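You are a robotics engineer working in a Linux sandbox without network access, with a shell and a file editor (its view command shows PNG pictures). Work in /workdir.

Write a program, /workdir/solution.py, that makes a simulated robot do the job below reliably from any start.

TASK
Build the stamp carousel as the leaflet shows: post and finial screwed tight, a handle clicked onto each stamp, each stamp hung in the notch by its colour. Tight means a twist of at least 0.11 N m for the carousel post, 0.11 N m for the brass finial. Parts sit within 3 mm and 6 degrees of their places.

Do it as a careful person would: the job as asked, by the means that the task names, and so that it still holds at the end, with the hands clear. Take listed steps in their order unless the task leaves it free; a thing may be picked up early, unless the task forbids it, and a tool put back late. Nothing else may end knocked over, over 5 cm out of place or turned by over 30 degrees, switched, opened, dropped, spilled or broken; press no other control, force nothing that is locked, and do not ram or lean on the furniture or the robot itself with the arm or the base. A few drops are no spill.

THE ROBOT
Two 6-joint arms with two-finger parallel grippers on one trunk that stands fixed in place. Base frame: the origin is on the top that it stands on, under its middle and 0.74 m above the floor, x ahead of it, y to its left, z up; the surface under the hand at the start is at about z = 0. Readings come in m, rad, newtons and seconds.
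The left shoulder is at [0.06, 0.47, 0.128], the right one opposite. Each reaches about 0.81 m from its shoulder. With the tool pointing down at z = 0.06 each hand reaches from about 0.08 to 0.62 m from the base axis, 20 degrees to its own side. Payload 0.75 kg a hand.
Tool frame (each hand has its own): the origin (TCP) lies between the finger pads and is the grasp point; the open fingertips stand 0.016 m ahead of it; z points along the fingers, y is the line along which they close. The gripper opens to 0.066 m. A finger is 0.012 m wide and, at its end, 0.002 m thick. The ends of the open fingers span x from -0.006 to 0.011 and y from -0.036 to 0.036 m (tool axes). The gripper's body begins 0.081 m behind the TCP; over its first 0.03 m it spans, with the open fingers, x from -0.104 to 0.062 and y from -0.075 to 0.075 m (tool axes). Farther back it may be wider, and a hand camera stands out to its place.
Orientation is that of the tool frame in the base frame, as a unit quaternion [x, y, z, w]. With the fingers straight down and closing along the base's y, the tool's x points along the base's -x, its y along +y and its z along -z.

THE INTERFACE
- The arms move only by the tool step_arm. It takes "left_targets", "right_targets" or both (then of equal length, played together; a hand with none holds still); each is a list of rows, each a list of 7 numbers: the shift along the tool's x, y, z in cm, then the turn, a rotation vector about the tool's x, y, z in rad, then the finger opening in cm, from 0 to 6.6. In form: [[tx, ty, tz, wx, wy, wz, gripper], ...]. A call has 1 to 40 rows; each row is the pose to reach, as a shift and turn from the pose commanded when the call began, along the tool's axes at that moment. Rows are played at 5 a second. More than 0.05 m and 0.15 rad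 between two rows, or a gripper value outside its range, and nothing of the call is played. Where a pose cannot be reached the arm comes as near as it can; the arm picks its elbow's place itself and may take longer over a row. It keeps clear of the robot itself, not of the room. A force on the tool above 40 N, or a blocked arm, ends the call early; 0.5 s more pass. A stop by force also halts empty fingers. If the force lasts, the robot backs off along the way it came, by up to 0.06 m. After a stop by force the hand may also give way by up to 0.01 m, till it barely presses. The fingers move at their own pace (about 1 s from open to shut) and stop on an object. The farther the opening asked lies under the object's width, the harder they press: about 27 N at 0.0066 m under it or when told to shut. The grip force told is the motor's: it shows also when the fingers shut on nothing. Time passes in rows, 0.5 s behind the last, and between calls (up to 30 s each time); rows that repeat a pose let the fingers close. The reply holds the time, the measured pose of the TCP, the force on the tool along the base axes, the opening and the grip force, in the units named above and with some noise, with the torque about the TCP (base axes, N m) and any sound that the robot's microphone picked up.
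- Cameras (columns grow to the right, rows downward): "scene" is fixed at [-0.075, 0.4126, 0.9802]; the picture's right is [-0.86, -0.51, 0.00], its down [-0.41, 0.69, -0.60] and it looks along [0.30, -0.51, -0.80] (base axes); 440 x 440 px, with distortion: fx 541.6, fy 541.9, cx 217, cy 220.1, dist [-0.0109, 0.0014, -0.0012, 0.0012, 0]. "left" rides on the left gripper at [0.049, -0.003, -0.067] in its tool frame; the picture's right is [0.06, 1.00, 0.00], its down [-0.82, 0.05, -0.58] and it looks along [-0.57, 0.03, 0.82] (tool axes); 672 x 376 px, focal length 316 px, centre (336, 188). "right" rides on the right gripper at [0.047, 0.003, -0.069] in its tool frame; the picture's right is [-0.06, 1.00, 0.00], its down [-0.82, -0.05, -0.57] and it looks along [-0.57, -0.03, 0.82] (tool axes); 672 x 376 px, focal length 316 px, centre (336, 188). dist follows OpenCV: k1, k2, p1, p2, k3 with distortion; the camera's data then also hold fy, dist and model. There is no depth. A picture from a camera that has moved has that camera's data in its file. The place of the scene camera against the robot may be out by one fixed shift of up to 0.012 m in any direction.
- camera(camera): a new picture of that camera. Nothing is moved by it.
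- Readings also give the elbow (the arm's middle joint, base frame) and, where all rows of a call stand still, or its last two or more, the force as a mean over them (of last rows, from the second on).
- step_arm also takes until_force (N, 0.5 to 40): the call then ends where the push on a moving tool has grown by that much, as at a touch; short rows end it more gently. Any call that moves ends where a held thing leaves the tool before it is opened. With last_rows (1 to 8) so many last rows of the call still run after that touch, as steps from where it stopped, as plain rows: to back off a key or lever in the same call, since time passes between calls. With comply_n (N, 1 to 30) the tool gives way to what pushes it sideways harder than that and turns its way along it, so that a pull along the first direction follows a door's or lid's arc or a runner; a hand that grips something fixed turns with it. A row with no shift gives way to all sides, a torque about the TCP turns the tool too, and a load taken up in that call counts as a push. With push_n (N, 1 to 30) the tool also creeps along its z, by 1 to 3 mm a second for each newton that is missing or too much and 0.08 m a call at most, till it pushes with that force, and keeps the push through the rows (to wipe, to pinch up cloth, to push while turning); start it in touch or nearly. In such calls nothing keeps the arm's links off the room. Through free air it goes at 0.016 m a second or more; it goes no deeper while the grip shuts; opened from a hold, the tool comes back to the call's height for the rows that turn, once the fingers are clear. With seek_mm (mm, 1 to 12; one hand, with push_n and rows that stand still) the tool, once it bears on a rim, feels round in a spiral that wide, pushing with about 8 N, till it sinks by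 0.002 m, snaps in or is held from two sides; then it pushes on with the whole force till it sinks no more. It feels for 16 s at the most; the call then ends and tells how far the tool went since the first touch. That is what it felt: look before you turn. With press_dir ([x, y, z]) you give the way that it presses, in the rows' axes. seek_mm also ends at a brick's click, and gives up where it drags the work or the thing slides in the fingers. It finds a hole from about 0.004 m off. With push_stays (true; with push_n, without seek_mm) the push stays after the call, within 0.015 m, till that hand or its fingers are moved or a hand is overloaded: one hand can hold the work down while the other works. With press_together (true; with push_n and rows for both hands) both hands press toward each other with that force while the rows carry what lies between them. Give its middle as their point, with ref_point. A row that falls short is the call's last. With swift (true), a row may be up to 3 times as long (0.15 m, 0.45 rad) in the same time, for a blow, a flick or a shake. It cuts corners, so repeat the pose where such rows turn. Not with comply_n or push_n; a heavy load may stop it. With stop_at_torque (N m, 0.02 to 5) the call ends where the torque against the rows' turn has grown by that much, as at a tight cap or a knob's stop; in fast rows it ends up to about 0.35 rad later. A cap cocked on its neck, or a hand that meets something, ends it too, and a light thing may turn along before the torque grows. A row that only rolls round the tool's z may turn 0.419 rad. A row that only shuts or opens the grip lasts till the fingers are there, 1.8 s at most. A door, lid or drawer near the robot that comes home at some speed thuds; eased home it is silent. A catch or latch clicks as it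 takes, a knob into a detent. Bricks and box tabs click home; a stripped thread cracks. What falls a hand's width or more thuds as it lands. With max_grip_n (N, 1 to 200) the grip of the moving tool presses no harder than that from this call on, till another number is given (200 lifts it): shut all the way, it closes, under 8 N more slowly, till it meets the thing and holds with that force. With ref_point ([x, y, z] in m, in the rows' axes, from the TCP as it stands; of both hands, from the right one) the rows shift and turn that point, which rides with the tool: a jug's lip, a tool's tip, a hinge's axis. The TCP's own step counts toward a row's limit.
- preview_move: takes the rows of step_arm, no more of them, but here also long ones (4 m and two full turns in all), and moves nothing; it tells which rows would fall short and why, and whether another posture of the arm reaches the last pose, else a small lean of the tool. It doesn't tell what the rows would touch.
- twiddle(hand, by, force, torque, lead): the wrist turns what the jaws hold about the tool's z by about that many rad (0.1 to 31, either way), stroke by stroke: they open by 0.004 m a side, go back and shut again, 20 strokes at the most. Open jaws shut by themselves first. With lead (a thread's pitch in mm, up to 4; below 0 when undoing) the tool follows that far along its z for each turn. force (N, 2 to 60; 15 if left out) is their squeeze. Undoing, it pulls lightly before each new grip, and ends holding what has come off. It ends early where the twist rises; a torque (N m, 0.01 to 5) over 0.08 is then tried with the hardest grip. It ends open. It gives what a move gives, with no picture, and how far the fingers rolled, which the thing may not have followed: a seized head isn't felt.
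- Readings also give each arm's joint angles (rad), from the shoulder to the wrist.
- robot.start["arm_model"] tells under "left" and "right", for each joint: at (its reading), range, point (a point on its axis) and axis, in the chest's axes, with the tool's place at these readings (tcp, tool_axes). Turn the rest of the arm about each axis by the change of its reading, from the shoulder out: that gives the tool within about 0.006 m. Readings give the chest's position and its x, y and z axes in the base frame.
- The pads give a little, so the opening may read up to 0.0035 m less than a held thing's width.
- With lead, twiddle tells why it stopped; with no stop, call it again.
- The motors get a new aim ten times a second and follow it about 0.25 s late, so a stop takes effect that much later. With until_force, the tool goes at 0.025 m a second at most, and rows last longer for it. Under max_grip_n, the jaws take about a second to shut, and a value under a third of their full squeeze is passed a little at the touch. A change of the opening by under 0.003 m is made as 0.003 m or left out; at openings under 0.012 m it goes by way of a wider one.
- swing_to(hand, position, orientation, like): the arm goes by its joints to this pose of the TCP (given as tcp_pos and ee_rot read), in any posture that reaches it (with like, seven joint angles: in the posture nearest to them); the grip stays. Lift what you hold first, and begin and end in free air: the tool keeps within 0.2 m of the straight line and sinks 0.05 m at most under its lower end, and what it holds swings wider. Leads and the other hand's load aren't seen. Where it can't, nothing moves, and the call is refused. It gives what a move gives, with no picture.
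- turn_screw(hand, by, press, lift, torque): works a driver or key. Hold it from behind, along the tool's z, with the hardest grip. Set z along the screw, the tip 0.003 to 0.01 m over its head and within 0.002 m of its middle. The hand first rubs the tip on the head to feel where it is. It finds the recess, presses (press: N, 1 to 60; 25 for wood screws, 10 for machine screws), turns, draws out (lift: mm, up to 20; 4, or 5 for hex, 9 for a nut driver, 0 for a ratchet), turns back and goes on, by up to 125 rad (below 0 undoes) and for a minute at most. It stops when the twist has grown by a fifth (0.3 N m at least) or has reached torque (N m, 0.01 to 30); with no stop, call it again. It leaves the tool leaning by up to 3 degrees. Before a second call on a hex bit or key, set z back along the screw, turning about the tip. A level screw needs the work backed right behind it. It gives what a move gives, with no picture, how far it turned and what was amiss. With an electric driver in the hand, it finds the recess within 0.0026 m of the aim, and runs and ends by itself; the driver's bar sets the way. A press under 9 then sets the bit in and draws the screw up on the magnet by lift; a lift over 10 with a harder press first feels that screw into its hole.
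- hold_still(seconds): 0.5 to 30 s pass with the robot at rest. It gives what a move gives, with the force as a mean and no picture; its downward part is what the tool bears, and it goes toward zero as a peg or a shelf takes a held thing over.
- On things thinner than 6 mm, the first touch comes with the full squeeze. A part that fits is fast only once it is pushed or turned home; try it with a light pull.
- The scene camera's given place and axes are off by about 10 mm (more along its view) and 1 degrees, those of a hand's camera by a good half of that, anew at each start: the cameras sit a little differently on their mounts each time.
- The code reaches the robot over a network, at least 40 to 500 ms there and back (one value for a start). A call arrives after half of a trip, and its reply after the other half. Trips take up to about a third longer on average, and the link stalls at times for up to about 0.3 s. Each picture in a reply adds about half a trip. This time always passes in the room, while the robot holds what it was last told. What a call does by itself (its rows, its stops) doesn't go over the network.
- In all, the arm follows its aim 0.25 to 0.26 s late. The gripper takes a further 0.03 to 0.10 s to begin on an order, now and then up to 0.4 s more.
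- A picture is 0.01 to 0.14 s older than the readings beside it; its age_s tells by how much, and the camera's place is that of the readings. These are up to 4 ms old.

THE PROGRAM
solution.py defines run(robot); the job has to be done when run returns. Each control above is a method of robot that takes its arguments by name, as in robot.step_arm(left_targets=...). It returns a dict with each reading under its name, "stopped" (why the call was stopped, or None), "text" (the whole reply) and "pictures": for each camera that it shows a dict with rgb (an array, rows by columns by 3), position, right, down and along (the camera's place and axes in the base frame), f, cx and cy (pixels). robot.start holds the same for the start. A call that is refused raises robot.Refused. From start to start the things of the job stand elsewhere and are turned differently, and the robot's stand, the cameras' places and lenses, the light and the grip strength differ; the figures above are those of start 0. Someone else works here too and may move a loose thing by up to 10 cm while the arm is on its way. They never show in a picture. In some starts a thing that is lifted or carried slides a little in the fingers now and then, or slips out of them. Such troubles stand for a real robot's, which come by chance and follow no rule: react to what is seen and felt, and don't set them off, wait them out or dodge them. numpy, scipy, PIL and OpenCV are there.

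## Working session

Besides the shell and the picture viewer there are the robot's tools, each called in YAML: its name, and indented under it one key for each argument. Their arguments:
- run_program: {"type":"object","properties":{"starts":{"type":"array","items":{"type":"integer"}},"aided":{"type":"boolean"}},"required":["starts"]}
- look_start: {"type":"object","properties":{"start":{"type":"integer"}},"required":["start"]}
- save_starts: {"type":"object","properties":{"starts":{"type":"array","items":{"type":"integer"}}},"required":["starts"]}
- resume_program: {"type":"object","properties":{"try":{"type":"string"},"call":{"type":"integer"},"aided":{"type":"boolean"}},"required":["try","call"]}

Start 0 reads:
clock: 0.0
left_tcp_pos: [0.3956, 0.4696, 0.2537]
left_ee_rot: [0.0, 1.0, 0.001, -0.008]
left_contact_force: [-0.4, -0.7, -0.7]
left_torque: [0.0, -0.01, -0.04]
left_grip_width: 0.0659
left_gripper_force: 0.0
left_joint angles: [0.002, -0.066, 0.0, 1.562, -0.002, 1.662, 0.002]
left_elbow: [0.0999, 0.47, 0.4309]
right_tcp_pos: [0.3446, -0.3612, 0.2599]
right_ee_rot: [0.0, 1.0, -0.003, -0.004]
right_contact_force: [-0.1, -0.6, 0.4]
right_torque: [-0.01, -0.02, -0.01]
right_grip_width: 0.0659
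right_gripper_force: 0.0
right_joint angles: [0.367, -0.171, 0.0, 1.655, -0.003, 1.669, 0.367]
right_elbow: [0.0669, -0.4668, 0.4341]
chest position: [0.0001, 0.0, 0.1283]
chest axes: [[1.0, 0.0, 0.0], [0.0, 1.0, 0.0], [0.0, 0.0, 1.0]]
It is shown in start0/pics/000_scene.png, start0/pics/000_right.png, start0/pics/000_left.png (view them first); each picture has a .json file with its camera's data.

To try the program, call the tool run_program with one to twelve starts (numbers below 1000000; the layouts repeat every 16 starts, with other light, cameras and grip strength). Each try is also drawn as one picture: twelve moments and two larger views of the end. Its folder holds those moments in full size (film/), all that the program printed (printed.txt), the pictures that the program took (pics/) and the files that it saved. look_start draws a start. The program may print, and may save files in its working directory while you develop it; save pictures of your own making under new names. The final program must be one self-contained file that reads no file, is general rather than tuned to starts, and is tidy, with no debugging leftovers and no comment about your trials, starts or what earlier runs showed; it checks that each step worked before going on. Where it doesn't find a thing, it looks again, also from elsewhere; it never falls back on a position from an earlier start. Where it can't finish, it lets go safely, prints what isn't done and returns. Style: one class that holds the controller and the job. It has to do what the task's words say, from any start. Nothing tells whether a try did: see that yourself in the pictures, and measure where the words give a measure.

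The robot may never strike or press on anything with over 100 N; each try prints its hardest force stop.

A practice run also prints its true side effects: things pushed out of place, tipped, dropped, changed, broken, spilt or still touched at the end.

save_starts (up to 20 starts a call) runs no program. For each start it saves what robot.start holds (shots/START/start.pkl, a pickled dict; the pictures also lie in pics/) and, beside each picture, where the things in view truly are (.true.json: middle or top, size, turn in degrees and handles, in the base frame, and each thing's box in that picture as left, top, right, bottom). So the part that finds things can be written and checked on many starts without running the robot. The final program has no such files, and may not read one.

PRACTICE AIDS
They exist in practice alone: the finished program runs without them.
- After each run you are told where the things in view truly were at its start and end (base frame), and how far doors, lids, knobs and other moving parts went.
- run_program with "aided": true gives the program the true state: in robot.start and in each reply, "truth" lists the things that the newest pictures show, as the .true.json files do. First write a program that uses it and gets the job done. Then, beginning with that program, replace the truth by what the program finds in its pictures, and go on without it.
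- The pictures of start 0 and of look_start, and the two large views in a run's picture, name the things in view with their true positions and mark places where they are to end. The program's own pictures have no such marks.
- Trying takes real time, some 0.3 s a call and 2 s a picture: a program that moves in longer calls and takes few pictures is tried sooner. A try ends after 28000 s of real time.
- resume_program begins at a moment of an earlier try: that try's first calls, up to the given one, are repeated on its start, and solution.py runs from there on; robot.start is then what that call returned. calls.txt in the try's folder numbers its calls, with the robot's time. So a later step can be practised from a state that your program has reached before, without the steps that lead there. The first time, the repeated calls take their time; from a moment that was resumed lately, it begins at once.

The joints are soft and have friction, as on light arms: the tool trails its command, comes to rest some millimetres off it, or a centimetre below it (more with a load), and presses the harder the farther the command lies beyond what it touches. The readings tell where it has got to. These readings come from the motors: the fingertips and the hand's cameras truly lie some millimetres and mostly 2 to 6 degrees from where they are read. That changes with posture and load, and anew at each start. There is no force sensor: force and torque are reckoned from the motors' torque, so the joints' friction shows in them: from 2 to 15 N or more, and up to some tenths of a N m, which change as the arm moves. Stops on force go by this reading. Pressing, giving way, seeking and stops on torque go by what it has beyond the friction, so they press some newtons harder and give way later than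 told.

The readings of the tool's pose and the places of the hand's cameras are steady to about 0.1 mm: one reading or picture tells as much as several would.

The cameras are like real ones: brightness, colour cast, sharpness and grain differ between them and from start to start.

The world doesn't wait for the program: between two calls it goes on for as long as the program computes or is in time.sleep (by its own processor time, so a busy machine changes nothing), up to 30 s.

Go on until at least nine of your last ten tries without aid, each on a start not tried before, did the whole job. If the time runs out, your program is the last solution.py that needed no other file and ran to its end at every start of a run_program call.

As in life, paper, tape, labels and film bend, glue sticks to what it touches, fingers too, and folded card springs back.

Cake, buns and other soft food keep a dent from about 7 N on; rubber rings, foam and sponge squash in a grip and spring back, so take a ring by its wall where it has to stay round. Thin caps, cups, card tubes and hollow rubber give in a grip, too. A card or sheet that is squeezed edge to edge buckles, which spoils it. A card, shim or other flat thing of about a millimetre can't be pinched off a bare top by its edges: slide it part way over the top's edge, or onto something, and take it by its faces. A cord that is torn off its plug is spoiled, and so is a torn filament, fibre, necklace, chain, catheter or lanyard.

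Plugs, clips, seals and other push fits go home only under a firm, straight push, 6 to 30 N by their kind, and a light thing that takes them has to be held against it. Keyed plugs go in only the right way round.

```bash
cd /workdir; ls -laR . | head -50; cat start0/pics/*.json; nproc; free -g; python3 -c "import numpy, scipy, cv2, PIL; print(numpy.__version__, scipy.__version__, cv2.__version__, PIL.__version__)"
```

```text
.:
total 16
drwxr-xr-x  4 agent agent 4096 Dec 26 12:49 .
drwxr-xr-x 22 root  root  4096 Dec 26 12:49 ..
drwxr-xr-x  2 agent agent 4096 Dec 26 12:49 pics
drwxr-xr-x  3 agent agent 4096 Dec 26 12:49 start0

./pics:
total 8
drwxr-xr-x 2 agent agent 4096 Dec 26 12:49 .
drwxr-xr-x 4 agent agent 4096 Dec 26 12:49 ..

./start0:
total 12
drwxr-xr-x 3 agent agent 4096 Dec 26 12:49 .
drwxr-xr-x 4 agent agent 4096 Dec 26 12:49 ..
drwxr-xr-x 2 agent agent 4096 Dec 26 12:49 pics

./start0/pics:
total 984
drwxr-xr-x 2 agent agent   4096 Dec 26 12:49 .
drwxr-xr-x 3 agent agent   4096 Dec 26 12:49 ..
-rw-r--r-- 1 agent agent    197 Jan  1  1970 000_left.json
-rw-r--r-- 1 agent agent 293554 Jan  1  1970 000_left.png
-rw-r--r-- 1 agent agent    200 Jan  1  1970 000_right.json
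-rw-r--r-- 1 agent agent 338533 Jan  1  1970 000_right.png
-rw-r--r-- 1 agent agent    277 Jan  1  1970 000_scene.json
-rw-r--r-- 1 agent agent 349392 Jan  1  1970 000_scene.png
{"position": [0.348, 0.4664, 0.3206], "right": [-0.0604, 0.9981, 0.0031], "down": [0.8255, 0.0482, 0.5623], "along": [0.5612, 0.0365, -0.8269], "f": 316.4, "cx": 336.0, "cy": 188.0, "age_s": 0.031}{"position": [0.2983, -0.3581, 0.3286], "right": [0.059, 0.9983, -0.0075], "down": [0.8217, -0.0444, 0.5682], "along": [0.5668, -0.0397, -0.8228], "f": 316.4, "cx": 336.0, "cy": 188.0, "age_s": 0.033}{"position": [-0.075, 0.4126, 0.9802], "right": [-0.8594, -0.5113, 0.0], "down": [-0.4106, 0.6902, -0.5958], "along": [0.3047, -0.512, -0.8031], "f": 541.6, "cx": 217.0, "cy": 220.1, "fy": 541.9, "dist": [-0.0109, 0.0014, -0.0012, 0.0012, 0], "model": "radial", "age_s": 0.035}2
               total        used        free      shared  buff/cache   available
Mem:               3           0           3           0           0           3
Swap:              0           0           0
2.3.5 1.16.1 4.12.0 12.3.0
```

View /workdir/start0/pics/000_scene.png

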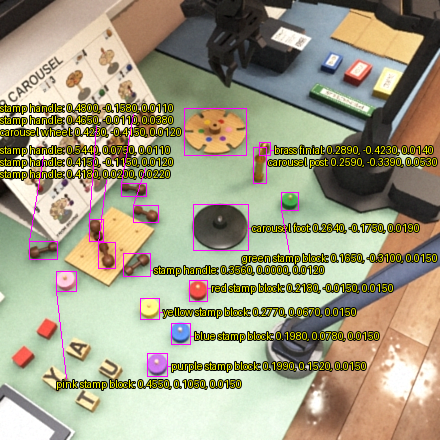

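View /workdir/start0/pics/000_right.png

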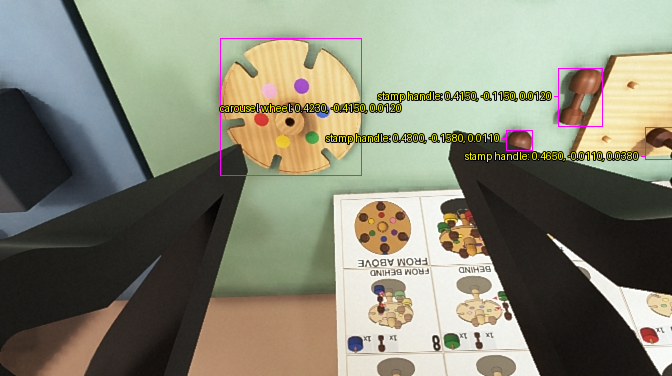

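View /workdir/start0/pics/000_left.png

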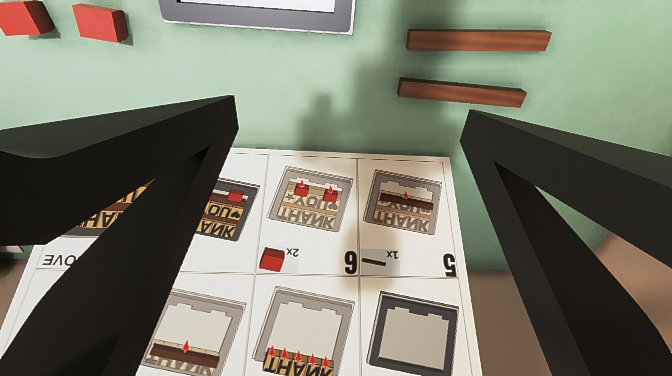

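save_starts:
  starts: [0,1,2,3,4,5,6,7,8,9,10,11,12,13,14,15]

```text
shots/0: start.pkl, pics/000_scene.true.json, pics/000_right.true.json, pics/000_left.true.json
shots/1: start.pkl, pics/000_scene.true.json, pics/000_right.true.json, pics/000_left.true.json
shots/2: start.pkl, pics/000_scene.true.json, pics/000_right.true.json, pics/000_left.true.json
shots/3: start.pkl, pics/000_scene.true.json, pics/000_right.true.json, pics/000_left.true.json
shots/4: start.pkl, pics/000_scene.true.json, pics/000_right.true.json, pics/000_left.true.json
shots/5: start.pkl, pics/000_scene.true.json, pics/000_right.true.json, pics/000_left.true.json
shots/6: start.pkl, pics/000_scene.true.json, pics/000_right.true.json, pics/000_left.true.json
shots/7: start.pkl, pics/000_scene.true.json, pics/000_right.true.json, pics/000_left.true.json
shots/8: start.pkl, pics/000_scene.true.json, pics/000_right.true.json, pics/000_left.true.json
shots/9: start.pkl, pics/000_scene.true.json, pics/000_right.true.json, pics/000_left.true.json
shots/10: start.pkl, pics/000_scene.true.json, pics/000_right.true.json, pics/000_left.true.json
shots/11: start.pkl, pics/000_scene.true.json, pics/000_right.true.json, pics/000_left.true.json
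shots/12: start.pkl, pics/000_scene.true.json, pics/000_right.true.json, pics/000_left.true.json
shots/13: start.pkl, pics/000_scene.true.json, pics/000_right.true.json, pics/000_left.true.json
shots/14: start.pkl, pics/000_scene.true.json, pics/000_right.true.json, pics/000_left.true.json
shots/15: start.pkl, pics/000_scene.true.json, pics/000_right.true.json, pics/000_left.true.json
```

look_start:
  start: 1

```text
clock: 0.0
left_tcp_pos: [0.395, 0.4695, 0.2032]
left_ee_rot: [0.0, 1.0, 0.001, -0.007]
left_contact_force: [0.2, -0.2, -0.2]
left_torque: [-0.01, -0.01, 0.05]
left_grip_width: 0.066
left_gripper_force: 0.0
left_joint angles: [0.003, -0.066, 0.0, 1.733, -0.002, 1.492, 0.002]
left_elbow: [0.0991, 0.4699, 0.4311]
right_tcp_pos: [0.3186, -0.3374, 0.3329]
right_ee_rot: [0.0, 1.0, -0.004, -0.005]
right_contact_force: [-0.2, -0.2, 0.6]
right_torque: [0.02, 0.01, 0.0]
right_grip_width: 0.066
right_gripper_force: 0.1
right_joint angles: [0.475, -0.162, 0.0, 1.398, -0.002, 1.92, 0.475]
right_elbow: [0.0689, -0.4651, 0.4341]
chest position: [0.0001, -0.0, 0.1281]
chest axes: [[1.0, 0.0, 0.0], [0.0, 1.0, 0.0], [0.0, 0.0, 1.0]]
pictures: runs/002_start1/pics/000_scene.png, runs/002_start1/pics/000_right.png, runs/002_start1/pics/000_left.png
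```

```bash
cd /workdir; ls -R shots/0; cat shots/0/pics/000_scene.true.json; echo; cat shots/0/pics/000_right.true.json; python3 -c "
import pickle
d=pickle.load(open('shots/0/start.pkl','rb'))
for k,v in d.items():
    if k=='pictures':
        for c,p in v.items(): print(c,{a:(b.shape if a=='rgb' else b) for a,b in p.items()})
    else: print(k,':',v)
"
```

```text
shots/0:
pics
start.pkl

shots/0/pics:
000_left.json
000_left.png
000_left.true.json
000_right.json
000_right.png
000_right.true.json
000_scene.json
000_scene.png
000_scene.true.json
{"time_s": 0.0, "things": [{"name": "carousel foot", "centre": [0.264, -0.175, 0.019], "size": [0.12, 0.12, 0.038], "yaw": 45.0, "tilt": 0, "foot_top_z": [0.0, 0.038], "box": [193, 204, 248, 250]}, {"name": "carousel wheel", "centre": [0.423, -0.415, 0.012], "size": [0.151, 0.151, 0.024], "yaw": 5.0, "tilt": 0, "foot_top_z": [0.0, 0.024], "box": [184, 108, 246, 155]}, {"name": "red stamp block", "centre": [0.218, -0.015, 0.015], "size": [0.036, 0.036, 0.029], "yaw": 58.0, "tilt": 0, "foot_top_z": [0.0, 0.029], "box": [189, 280, 207, 301]}, {"name": "yellow stamp block", "centre": [0.277, 0.067, 0.015], "size": [0.036, 0.036, 0.029], "yaw": -104.0, "tilt": 0, "foot_top_z": [0.0, 0.029], "box": [140, 298, 159, 319]}, {"name": "green stamp block", "centre": [0.165, -0.31, 0.015], "size": [0.036, 0.036, 0.029], "yaw": 108.0, "tilt": 0, "foot_top_z": [0.0, 0.029], "box": [281, 192, 298, 210]}, {"name": "blue stamp block", "centre": [0.198, 0.078, 0.015], "size": [0.036, 0.036, 0.029], "yaw": -26.0, "tilt": 0, "foot_top_z": [0.0, 0.029], "box": [171, 323, 190, 344]}, {"name": "purple stamp block", "centre": [0.199, 0.152, 0.015], "size": [0.036, 0.036, 0.029], "yaw": -133.0, "tilt": 0, "foot_top_z": [0.0, 0.029], "box": [147, 353,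 167, 376]}, {"name": "pink stamp block", "centre": [0.455, 0.105, 0.015], "size": [0.036, 0.036, 0.029], "yaw": -94.0, "tilt": 0, "foot_top_z": [0.0, 0.029], "box": [56, 271, 76, 291]}, {"name": "carousel post", "centre": [0.259, -0.339, 0.053], "size": [0.026, 0.026, 0.106], "yaw": 105.0, "tilt": 0, "foot_top_z": [0.0, 0.106], "box": [253, 147, 266, 183]}, {"name": "brass finial", "centre": [0.289, -0.423, 0.014], "size": [0.025, 0.025, 0.027], "yaw": -102.0, "tilt": 0, "foot_top_z": [0.0, 0.027], "box": [259, 142, 270, 155]}, {"name": "stamp handle", "centre": [0.418, 0.02, 0.022], "size": [0.025, 0.025, 0.056], "yaw": 13.0, "tilt": 86, "foot_top_z": [0.007, 0.037], "box": [98, 242, 115, 268]}, {"name": "stamp handle", "centre": [0.356, 0.0, 0.012], "size": [0.025, 0.025, 0.056], "yaw": 159.0, "tilt": 87, "foot_top_z": [-0.008, 0.031], "box": [123, 253, 150, 276]}, {"name": "stamp handle", "centre": [0.415, -0.115, 0.012], "size": [0.025, 0.025, 0.056], "yaw": -99.0, "tilt": 85, "foot_top_z": [-0.007, 0.03], "box": [133, 205, 158, 222]}, {"name": "stamp handle", "centre": [0.544, 0.075, 0.011], "size": [0.025, 0.025, 0.056], "yaw": 159.0, "tilt": 86, "foot_top_z": [-0.006, 0.028], "box": [29, 241, 57, 259]}, {"name": "stamp handle", "centre": [0.465, -0.011, 0.038], "size": [0.025, 0.025, 0.056], "yaw": 90.0, "tilt": 0, "foot_top_z": [0.01, 0.066], "box": [89, 219, 103, 241]}, {"name": "stamp handle", "centre": [0.48, -0.158, 0.011], "size": [0.025, 0.025, 0.056], "yaw": -60.0, "tilt": 86, "foot_top_z": [-0.006, 0.028], "box": [121, 183, 146, 196]}]}
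{"time_s": 0.0, "things": [{"name": "carousel foot", "centre": [0.264, -0.175, 0.019], "size": [0.12, 0.12, 0.038], "yaw": 45.0, "tilt": 0, "foot_top_z": [0.0, 0.038]}, {"name": "carousel wheel", "centre": [0.423, -0.415, 0.012], "size": [0.151, 0.151, 0.024], "yaw": 5.0, "tilt": 0, "foot_top_z": [0.0, 0.024], "box": [220, 38, 361, 175]}, {"name": "red stamp block", "centre": [0.218, -0.015, 0.015], "size": [0.036, 0.036, 0.029], "yaw": 58.0, "tilt": 0, "foot_top_z": [0.0, 0.029]}, {"name": "yellow stamp block", "centre": [0.277, 0.067, 0.015], "size": [0.036, 0.036, 0.029], "yaw": -104.0, "tilt": 0, "foot_top_z": [0.0, 0.029]}, {"name": "green stamp block", "centre": [0.165, -0.31, 0.015], "size": [0.036, 0.036, 0.029], "yaw": 108.0, "tilt": 0, "foot_top_z": [0.0, 0.029]}, {"name": "blue stamp block", "centre": [0.198, 0.078, 0.015], "size": [0.036, 0.036, 0.029], "yaw": -26.0, "tilt": 0, "foot_top_z": [0.0, 0.029]}, {"name": "purple stamp block", "centre": [0.199, 0.152, 0.015], "size": [0.036, 0.036, 0.029], "yaw": -133.0, "tilt": 0, "foot_top_z": [0.0, 0.029]}, {"name": "pink stamp block", "centre": [0.455, 0.105, 0.015], "size": [0.036, 0.036, 0.029], "yaw": -94.0, "tilt": 0, "foot_top_z": [0.0, 0.029]}, {"name": "carousel post", "centre": [0.259, -0.339, 0.053], "size": [0.026, 0.026, 0.106], "yaw": 105.0, "tilt": 0, "foot_top_z": [0.0, 0.106]}, {"name": "brass finial", "centre": [0.289, -0.423, 0.014], "size": [0.025, 0.025, 0.027], "yaw": -102.0, "tilt": 0, "foot_top_z": [0.0, 0.027]}, {"name": "stamp handle", "centre": [0.418, 0.02, 0.022], "size": [0.025, 0.025, 0.056], "yaw": 13.0, "tilt": 86, "foot_top_z": [0.007, 0.037]}, {"name": "stamp handle", "centre": [0.356, 0.0, 0.012], "size": [0.025, 0.025, 0.056], "yaw": 159.0, "tilt": 87, "foot_top_z": [-0.008, 0.031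]}, {"name": "stamp handle", "centre": [0.415, -0.115, 0.012], "size": [0.025, 0.025, 0.056], "yaw": -99.0, "tilt": 85, "foot_top_z": [-0.007, 0.03], "box": [558, 68, 602, 126]}, {"name": "stamp handle", "centre": [0.544, 0.075, 0.011], "size": [0.025, 0.025, 0.056], "yaw": 159.0, "tilt": 86, "foot_top_z": [-0.006, 0.028]}, {"name": "stamp handle", "centre": [0.465, -0.011, 0.038], "size": [0.025, 0.025, 0.056], "yaw": 90.0, "tilt": 0, "foot_top_z": [0.01, 0.066], "box": [645, 127, 672, 159]}, {"name": "stamp handle", "centre": [0.48, -0.158, 0.011], "size": [0.025, 0.025, 0.056], "yaw": -60.0, "tilt": 86, "foot_top_z": [-0.006, 0.028], "box": [506, 130, 532, 150]}]}stopped : None
text : clock: 0.0
left_tcp_pos: [0.3956, 0.4696, 0.2537]
left_ee_rot: [0.0, 1.0, 0.001, -0.008]
left_contact_force: [-0.4, -0.7, -0.7]
left_torque: [0.0, -0.01, -0.04]
left_grip_width: 0.0659
left_gripper_force: 0.0
left_joint angles: [0.002, -0.066, 0.0, 1.562, -0.002, 1.662, 0.002]
left_elbow: [0.0999, 0.47, 0.4309]
right_tcp_pos: [0.3446, -0.3612, 0.2599]
right_ee_rot: [0.0, 1.0, -0.003, -0.004]
right_contact_force: [-0.1, -0.6, 0.4]
right_torque: [-0.01, -0.02, -0.01]
right_grip_width: 0.0659
right_gripper_force: 0.0
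right_joint angles: [0.367, -0.171, 0.0, 1.655, -0.003, 1.669, 0.367]
right_elbow: [0.0669, -0.4668, 0.4341]
chest position: [0.0001, 0.0, 0.1283]
chest axes: [[1.0, 0.0, 0.0], [0.0, 1.0, 0.0], [0.0, 0.0, 1.0]]
clock : 0.0
left_tcp_pos : [0.3956, 0.4696, 0.2537]
left_ee_rot : [0.0, 1.0, 0.001, -0.008]
left_contact_force : [-0.4, -0.7, -0.7]
left_torque : [0.0, -0.01, -0.04]
left_grip_width : 0.0659
left_gripper_force : 0.0
left_joint angles : [0.002, -0.066, 0.0, 1.562, -0.002, 1.662, 0.002]
left_elbow : [0.0999, 0.47, 0.4309]
right_tcp_pos : [0.3446, -0.3612, 0.2599]
right_ee_rot : [0.0, 1.0, -0.003, -0.004]
right_contact_force : [-0.1, -0.6, 0.4]
right_torque : [-0.01, -0.02, -0.01]
right_grip_width : 0.0659
right_gripper_force : 0.0
right_joint angles : [0.367, -0.171, 0.0, 1.655, -0.003, 1.669, 0.367]
right_elbow : [0.0669, -0.4668, 0.4341]
chest position : [0.0001, 0.0, 0.1283]
chest axes : [[1.0, 0.0, 0.0], [0.0, 1.0, 0.0], [0.0, 0.0, 1.0]]
scene {'position': array([-0.075 ,  0.4126,  0.9802]), 'right': array([-0.8594, -0.5113,  0.    ]), 'down': array([-0.4106,  0.6902, -0.5958]), 'along': array([ 0.3047, -0.512 , -0.8031]), 'f': 541.6, 'cx': 217.0, 'cy': 220.1, 'fy': 541.9, 'dist': array([-0.0109,  0.0014, -0.0012,  0.0012,  0.    ]), 'model': 'radial', 'age_s': 0.035, 'rgb': (440, 440, 3)}
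right {'position': array([ 0.2983, -0.3581,  0.3286]), 'right': array([ 0.059 ,  0.9983, -0.0075]), 'down': array([ 0.8217, -0.0444,  0.5682]), 'along': array([ 0.5668, -0.0397, -0.8228]), 'f': 316.4, 'cx': 336.0, 'cy': 188.0, 'age_s': 0.033, 'rgb': (376, 672, 3)}
left {'position': array([0.348 , 0.4664, 0.3206]), 'right': array([-0.0604,  0.9981,  0.0031]), 'down': array([0.8255, 0.0482, 0.5623]), 'along': array([ 0.5612,  0.0365, -0.8269]), 'f': 316.4, 'cx': 336.0, 'cy': 188.0, 'age_s': 0.031, 'rgb': (376, 672, 3)}
arm_model : {'left': {'at': [0.00262, -0.06545, 0.0, 1.56242, -0.00227, 1.66103, 0.00122], 'range': [[-3.05433, 3.05433], [-1.81514, 1.22173], [0.0, 0.0], [0.03491, 3.10669], [-3.05433, 3.05433], [-1.8326, 2.19911], [-3.05433, 3.05433]], 'point': [[0.06, 0.47, -0.048], [0.06, 0.47, 0.0], [0.06, 0.47, 0.0], [0.0998, 0.4699, 0.3033], [0.2993, 0.4694, 0.318], [0.399, 0.4691, 0.3254], [0.3973, 0.4694, 0.2207]], 'axis': [[0.0, 0.0, -1.0], [0.0026, 1.0, 0.0], [0.0, 0.0, 0.0], [0.0026, 1.0, 0.0], [-0.9973, 0.0025, -0.0738], [0.0024, 1.0, 0.0023], [0.0164, -0.0024, 0.9999]], 'slides': [False, False, False, False, False, False, False], 'tcp': [0.3958, 0.4696, 0.1257], 'tool_axes': [[-0.9999, 0.0003, 0.0156], [0.0004, 1.0, 0.0024], [-0.0156, 0.0024, -0.9999]]}, 'right': {'at': [0.36669, -0.17034, 0.0, 1.65475, -0.00279, 1.66836, 0.36582], 'range': [[-3.05433, 3.05433], [-1.81514, 1.22173], [0.0, 0.0], [0.03491, 3.10669], [-3.05433, 3.05433], [-1.8326, 2.19911], [-3.05433, 3.05433]], 'point': [[0.06, -0.47, -0.048], [0.06, -0.47, 0.0], [0.06, -0.47, 0.0], [0.0673, -0.4672, 0.3058], [0.2533, -0.3957, 0.323], [0.3463, -0.36, 0.3316], [0.3453, -0.3607, 0.2269]], 'axis': [[0.0, 0.0, 1.0], [-0.3586, 0.9335, 0.0], [0.0, 0.0, 0.0], [-0.3586, 0.9335, 0.0], [0.93, 0.3572, 0.0861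], [-0.3584, 0.9336, -0.0027], [-0.0096, -0.0066, -0.9999]], 'slides': [False, False, False, False, False, False, False], 'tcp': [0.3445, -0.3613, 0.1319], 'tool_axes': [[-1.0, 0.0002, 0.0088], [0.0001, 1.0, -0.0066], [-0.0088, -0.0066, -0.9999]]}}
```

```bash
cd /workdir; mkdir -p v; python3 -c "
from PIL import Image
for g in range(4):
    W=Image.new('RGB',(1760,1760))
    for i in range(4):
        im=Image.open(f'shots/{g*4+i}/pics/000_scene.png').resize((880,880),Image.LANCZOS)
        W.paste(im,((i%2)*880,(i//2)*880))
    W.save(f'v/sc{g}.png')
"
```

```text
(no output)
```

View /workdir/v/sc0.png

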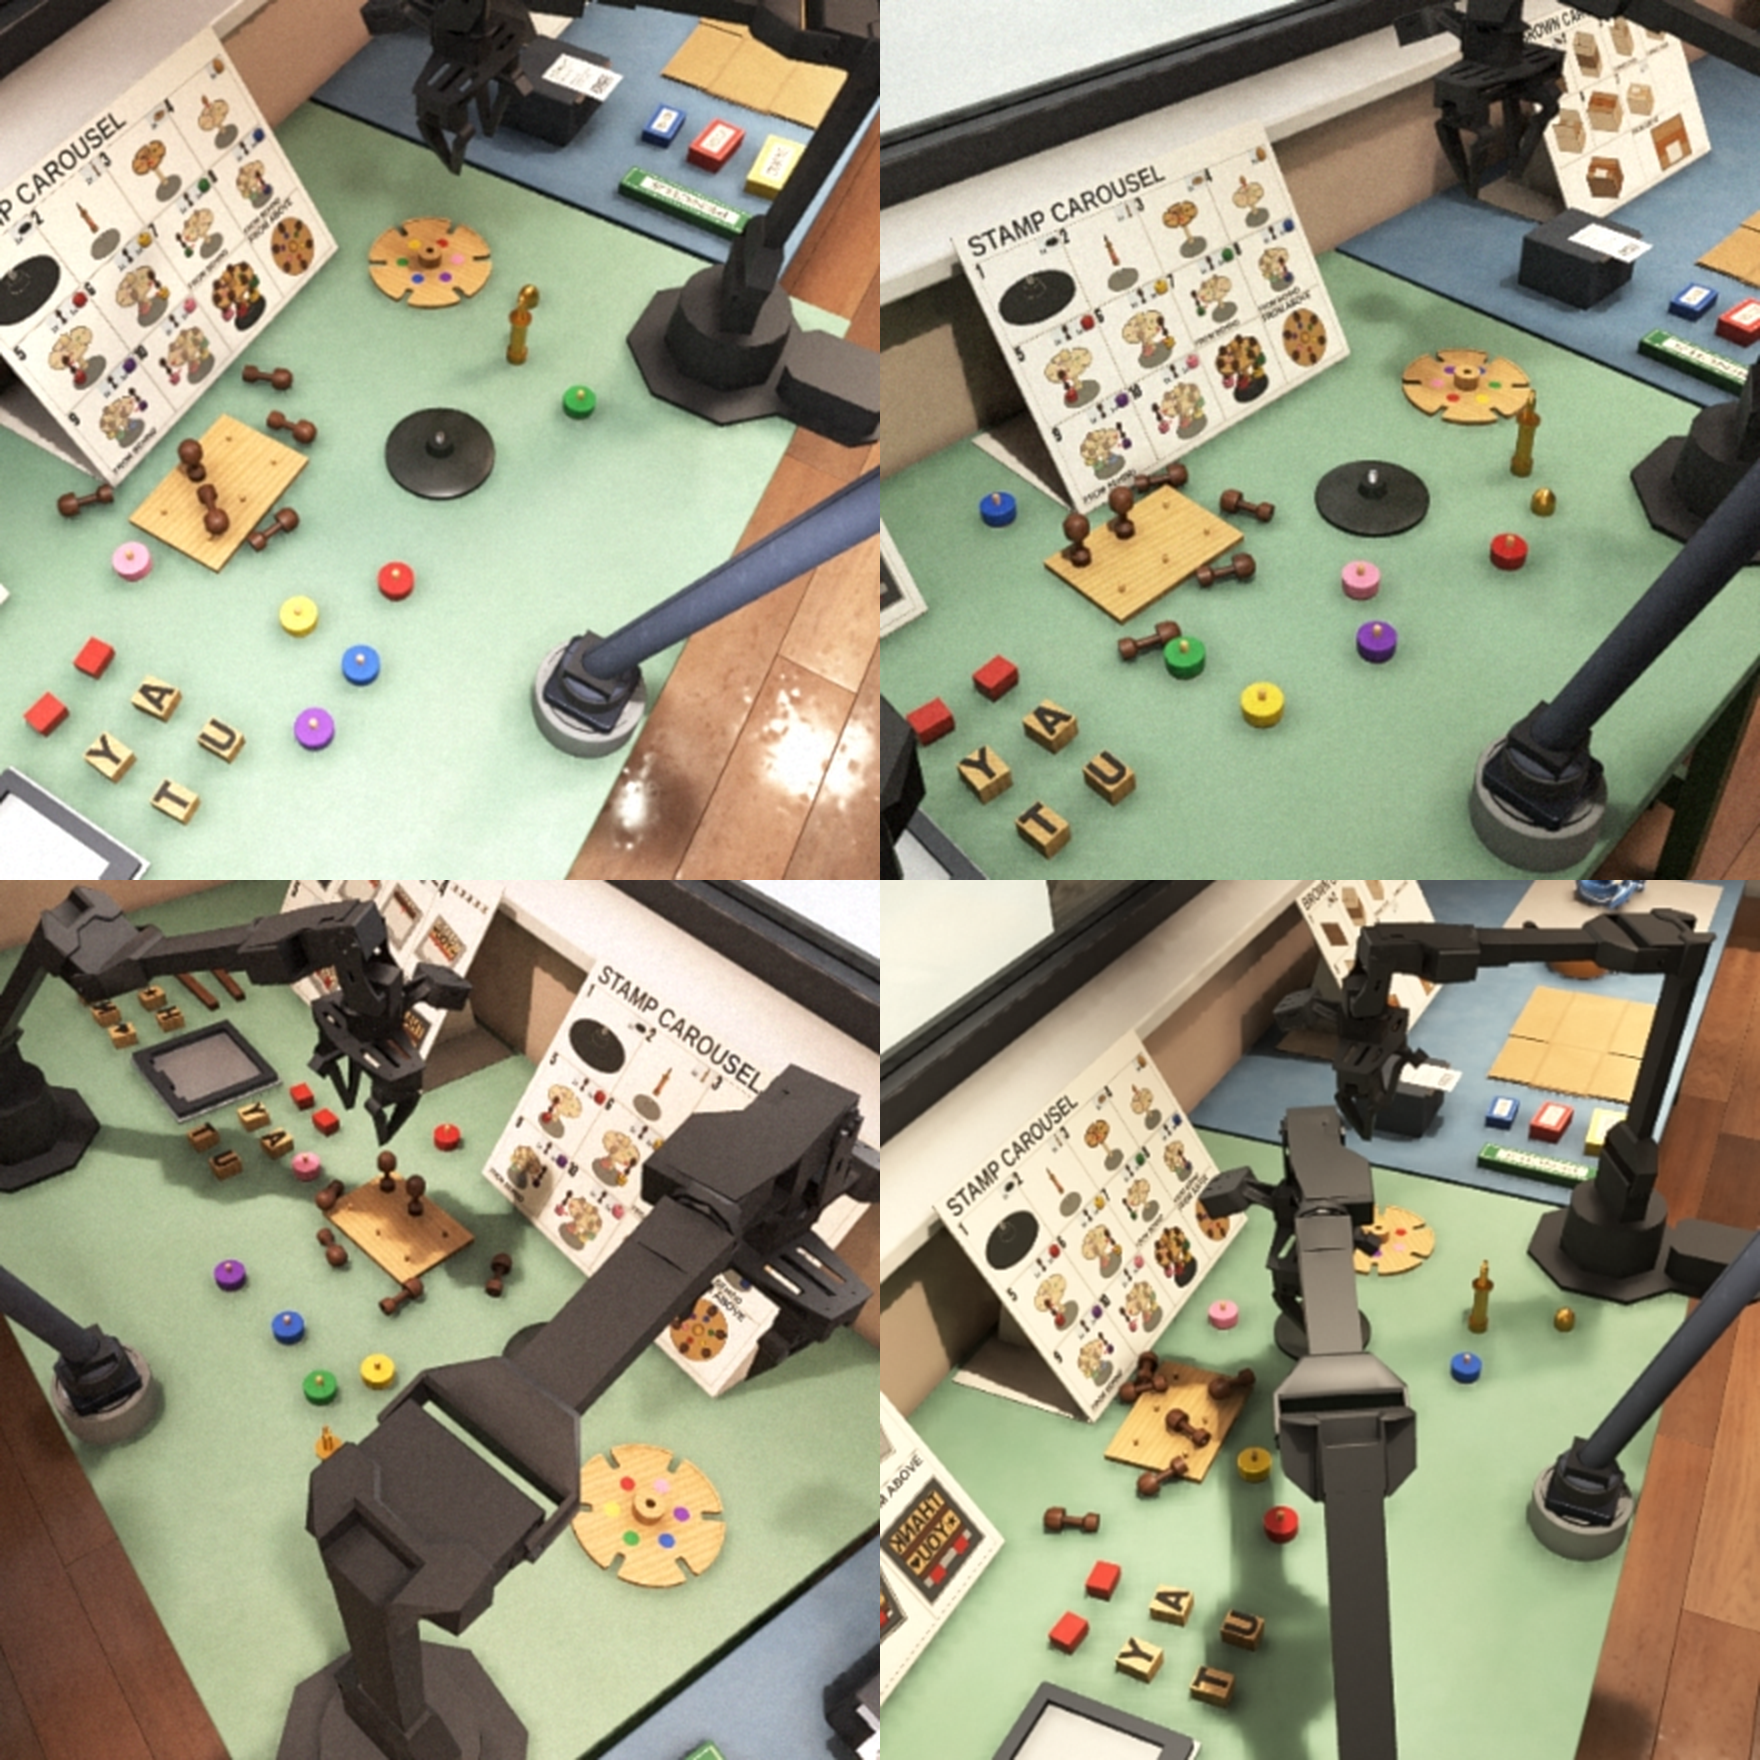

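View /workdir/v/sc1.png

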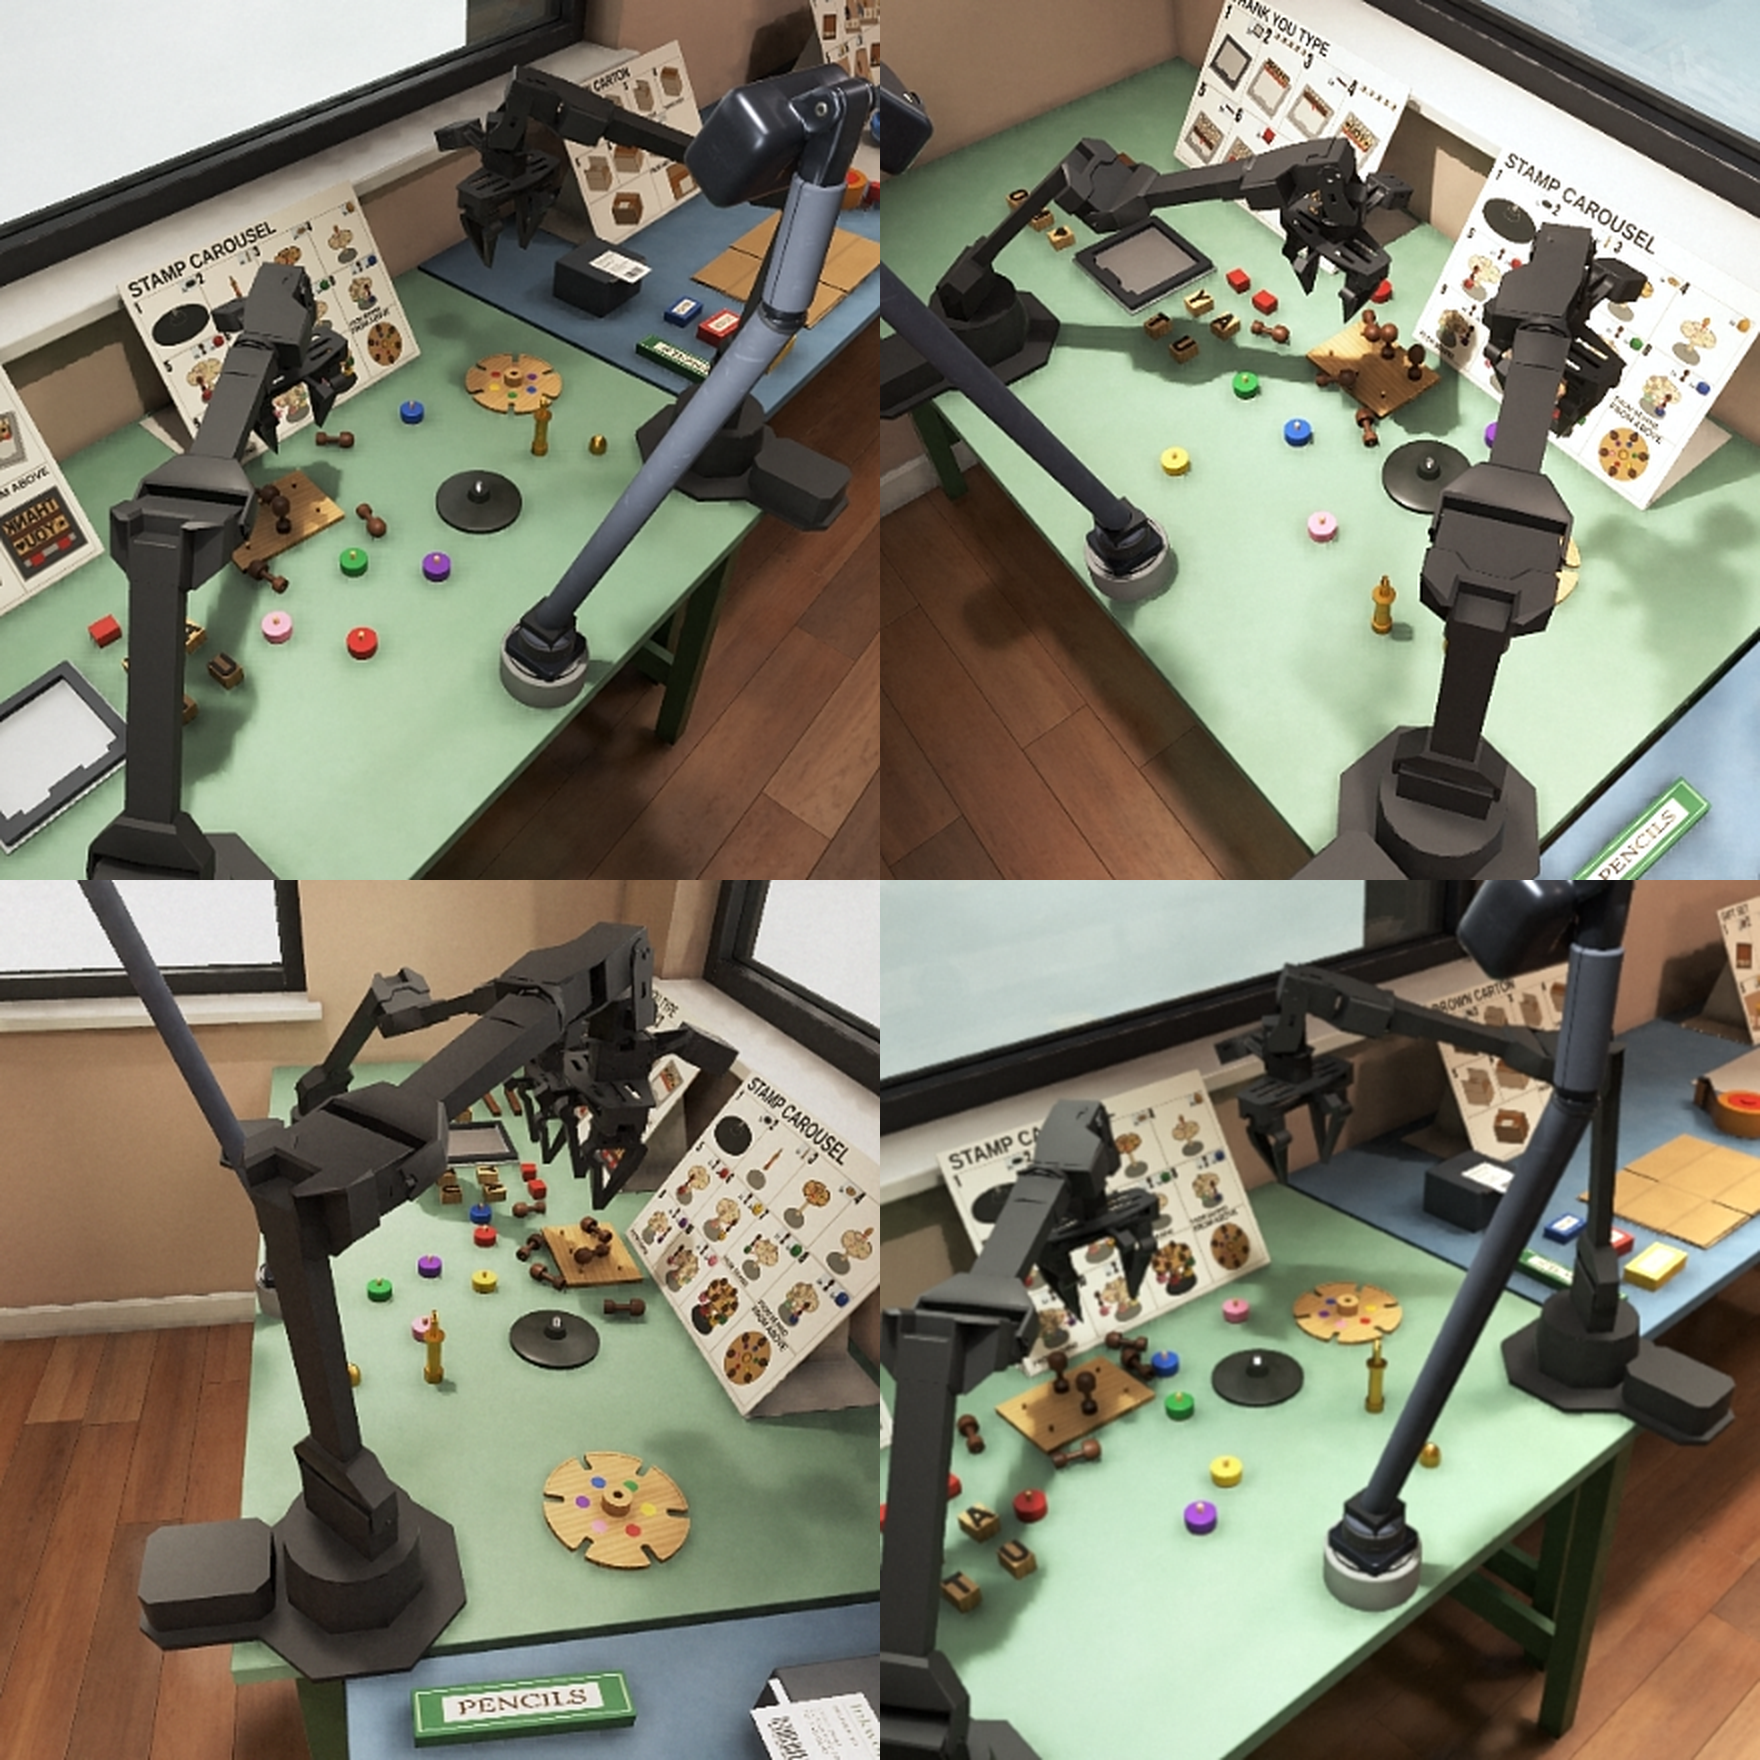

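```bash
cd /workdir; python3 -c "
import json,pickle
for s in range(16):
    d=pickle.load(open(f'shots/{s}/start.pkl','rb'))
    T={}
    print('START',s,'L',d['left_tcp_pos'],'R',d['right_tcp_pos'],'cam',d['scene']['position'], 'chest',d['chest position'], 'sh', d['arm_model']['left']['point'][1], d['arm_model']['right']['point'][1])
    t=json.load(open(f'shots/{s}/pics/000_scene.true.json'))['things']
    print('   '+'; '.join(f\"{x['name'].replace('stamp ','').replace('carousel ','').replace(' block','')} {x['centre']}\"+(f\" t{x['tilt']}\" if x['tilt'] else '') for x in t))
"
```

```text
Traceback (most recent call last):
  File "<string>", line 6, in <module>
    print('START',s,'L',d['left_tcp_pos'],'R',d['right_tcp_pos'],'cam',d['scene']['position'], 'chest',d['chest position'], 'sh', d['arm_model']['left']['point'][1], d['arm_model']['right']['point'][1])
                                                                       ~^^^^^^^^^
KeyError: 'scene'
```

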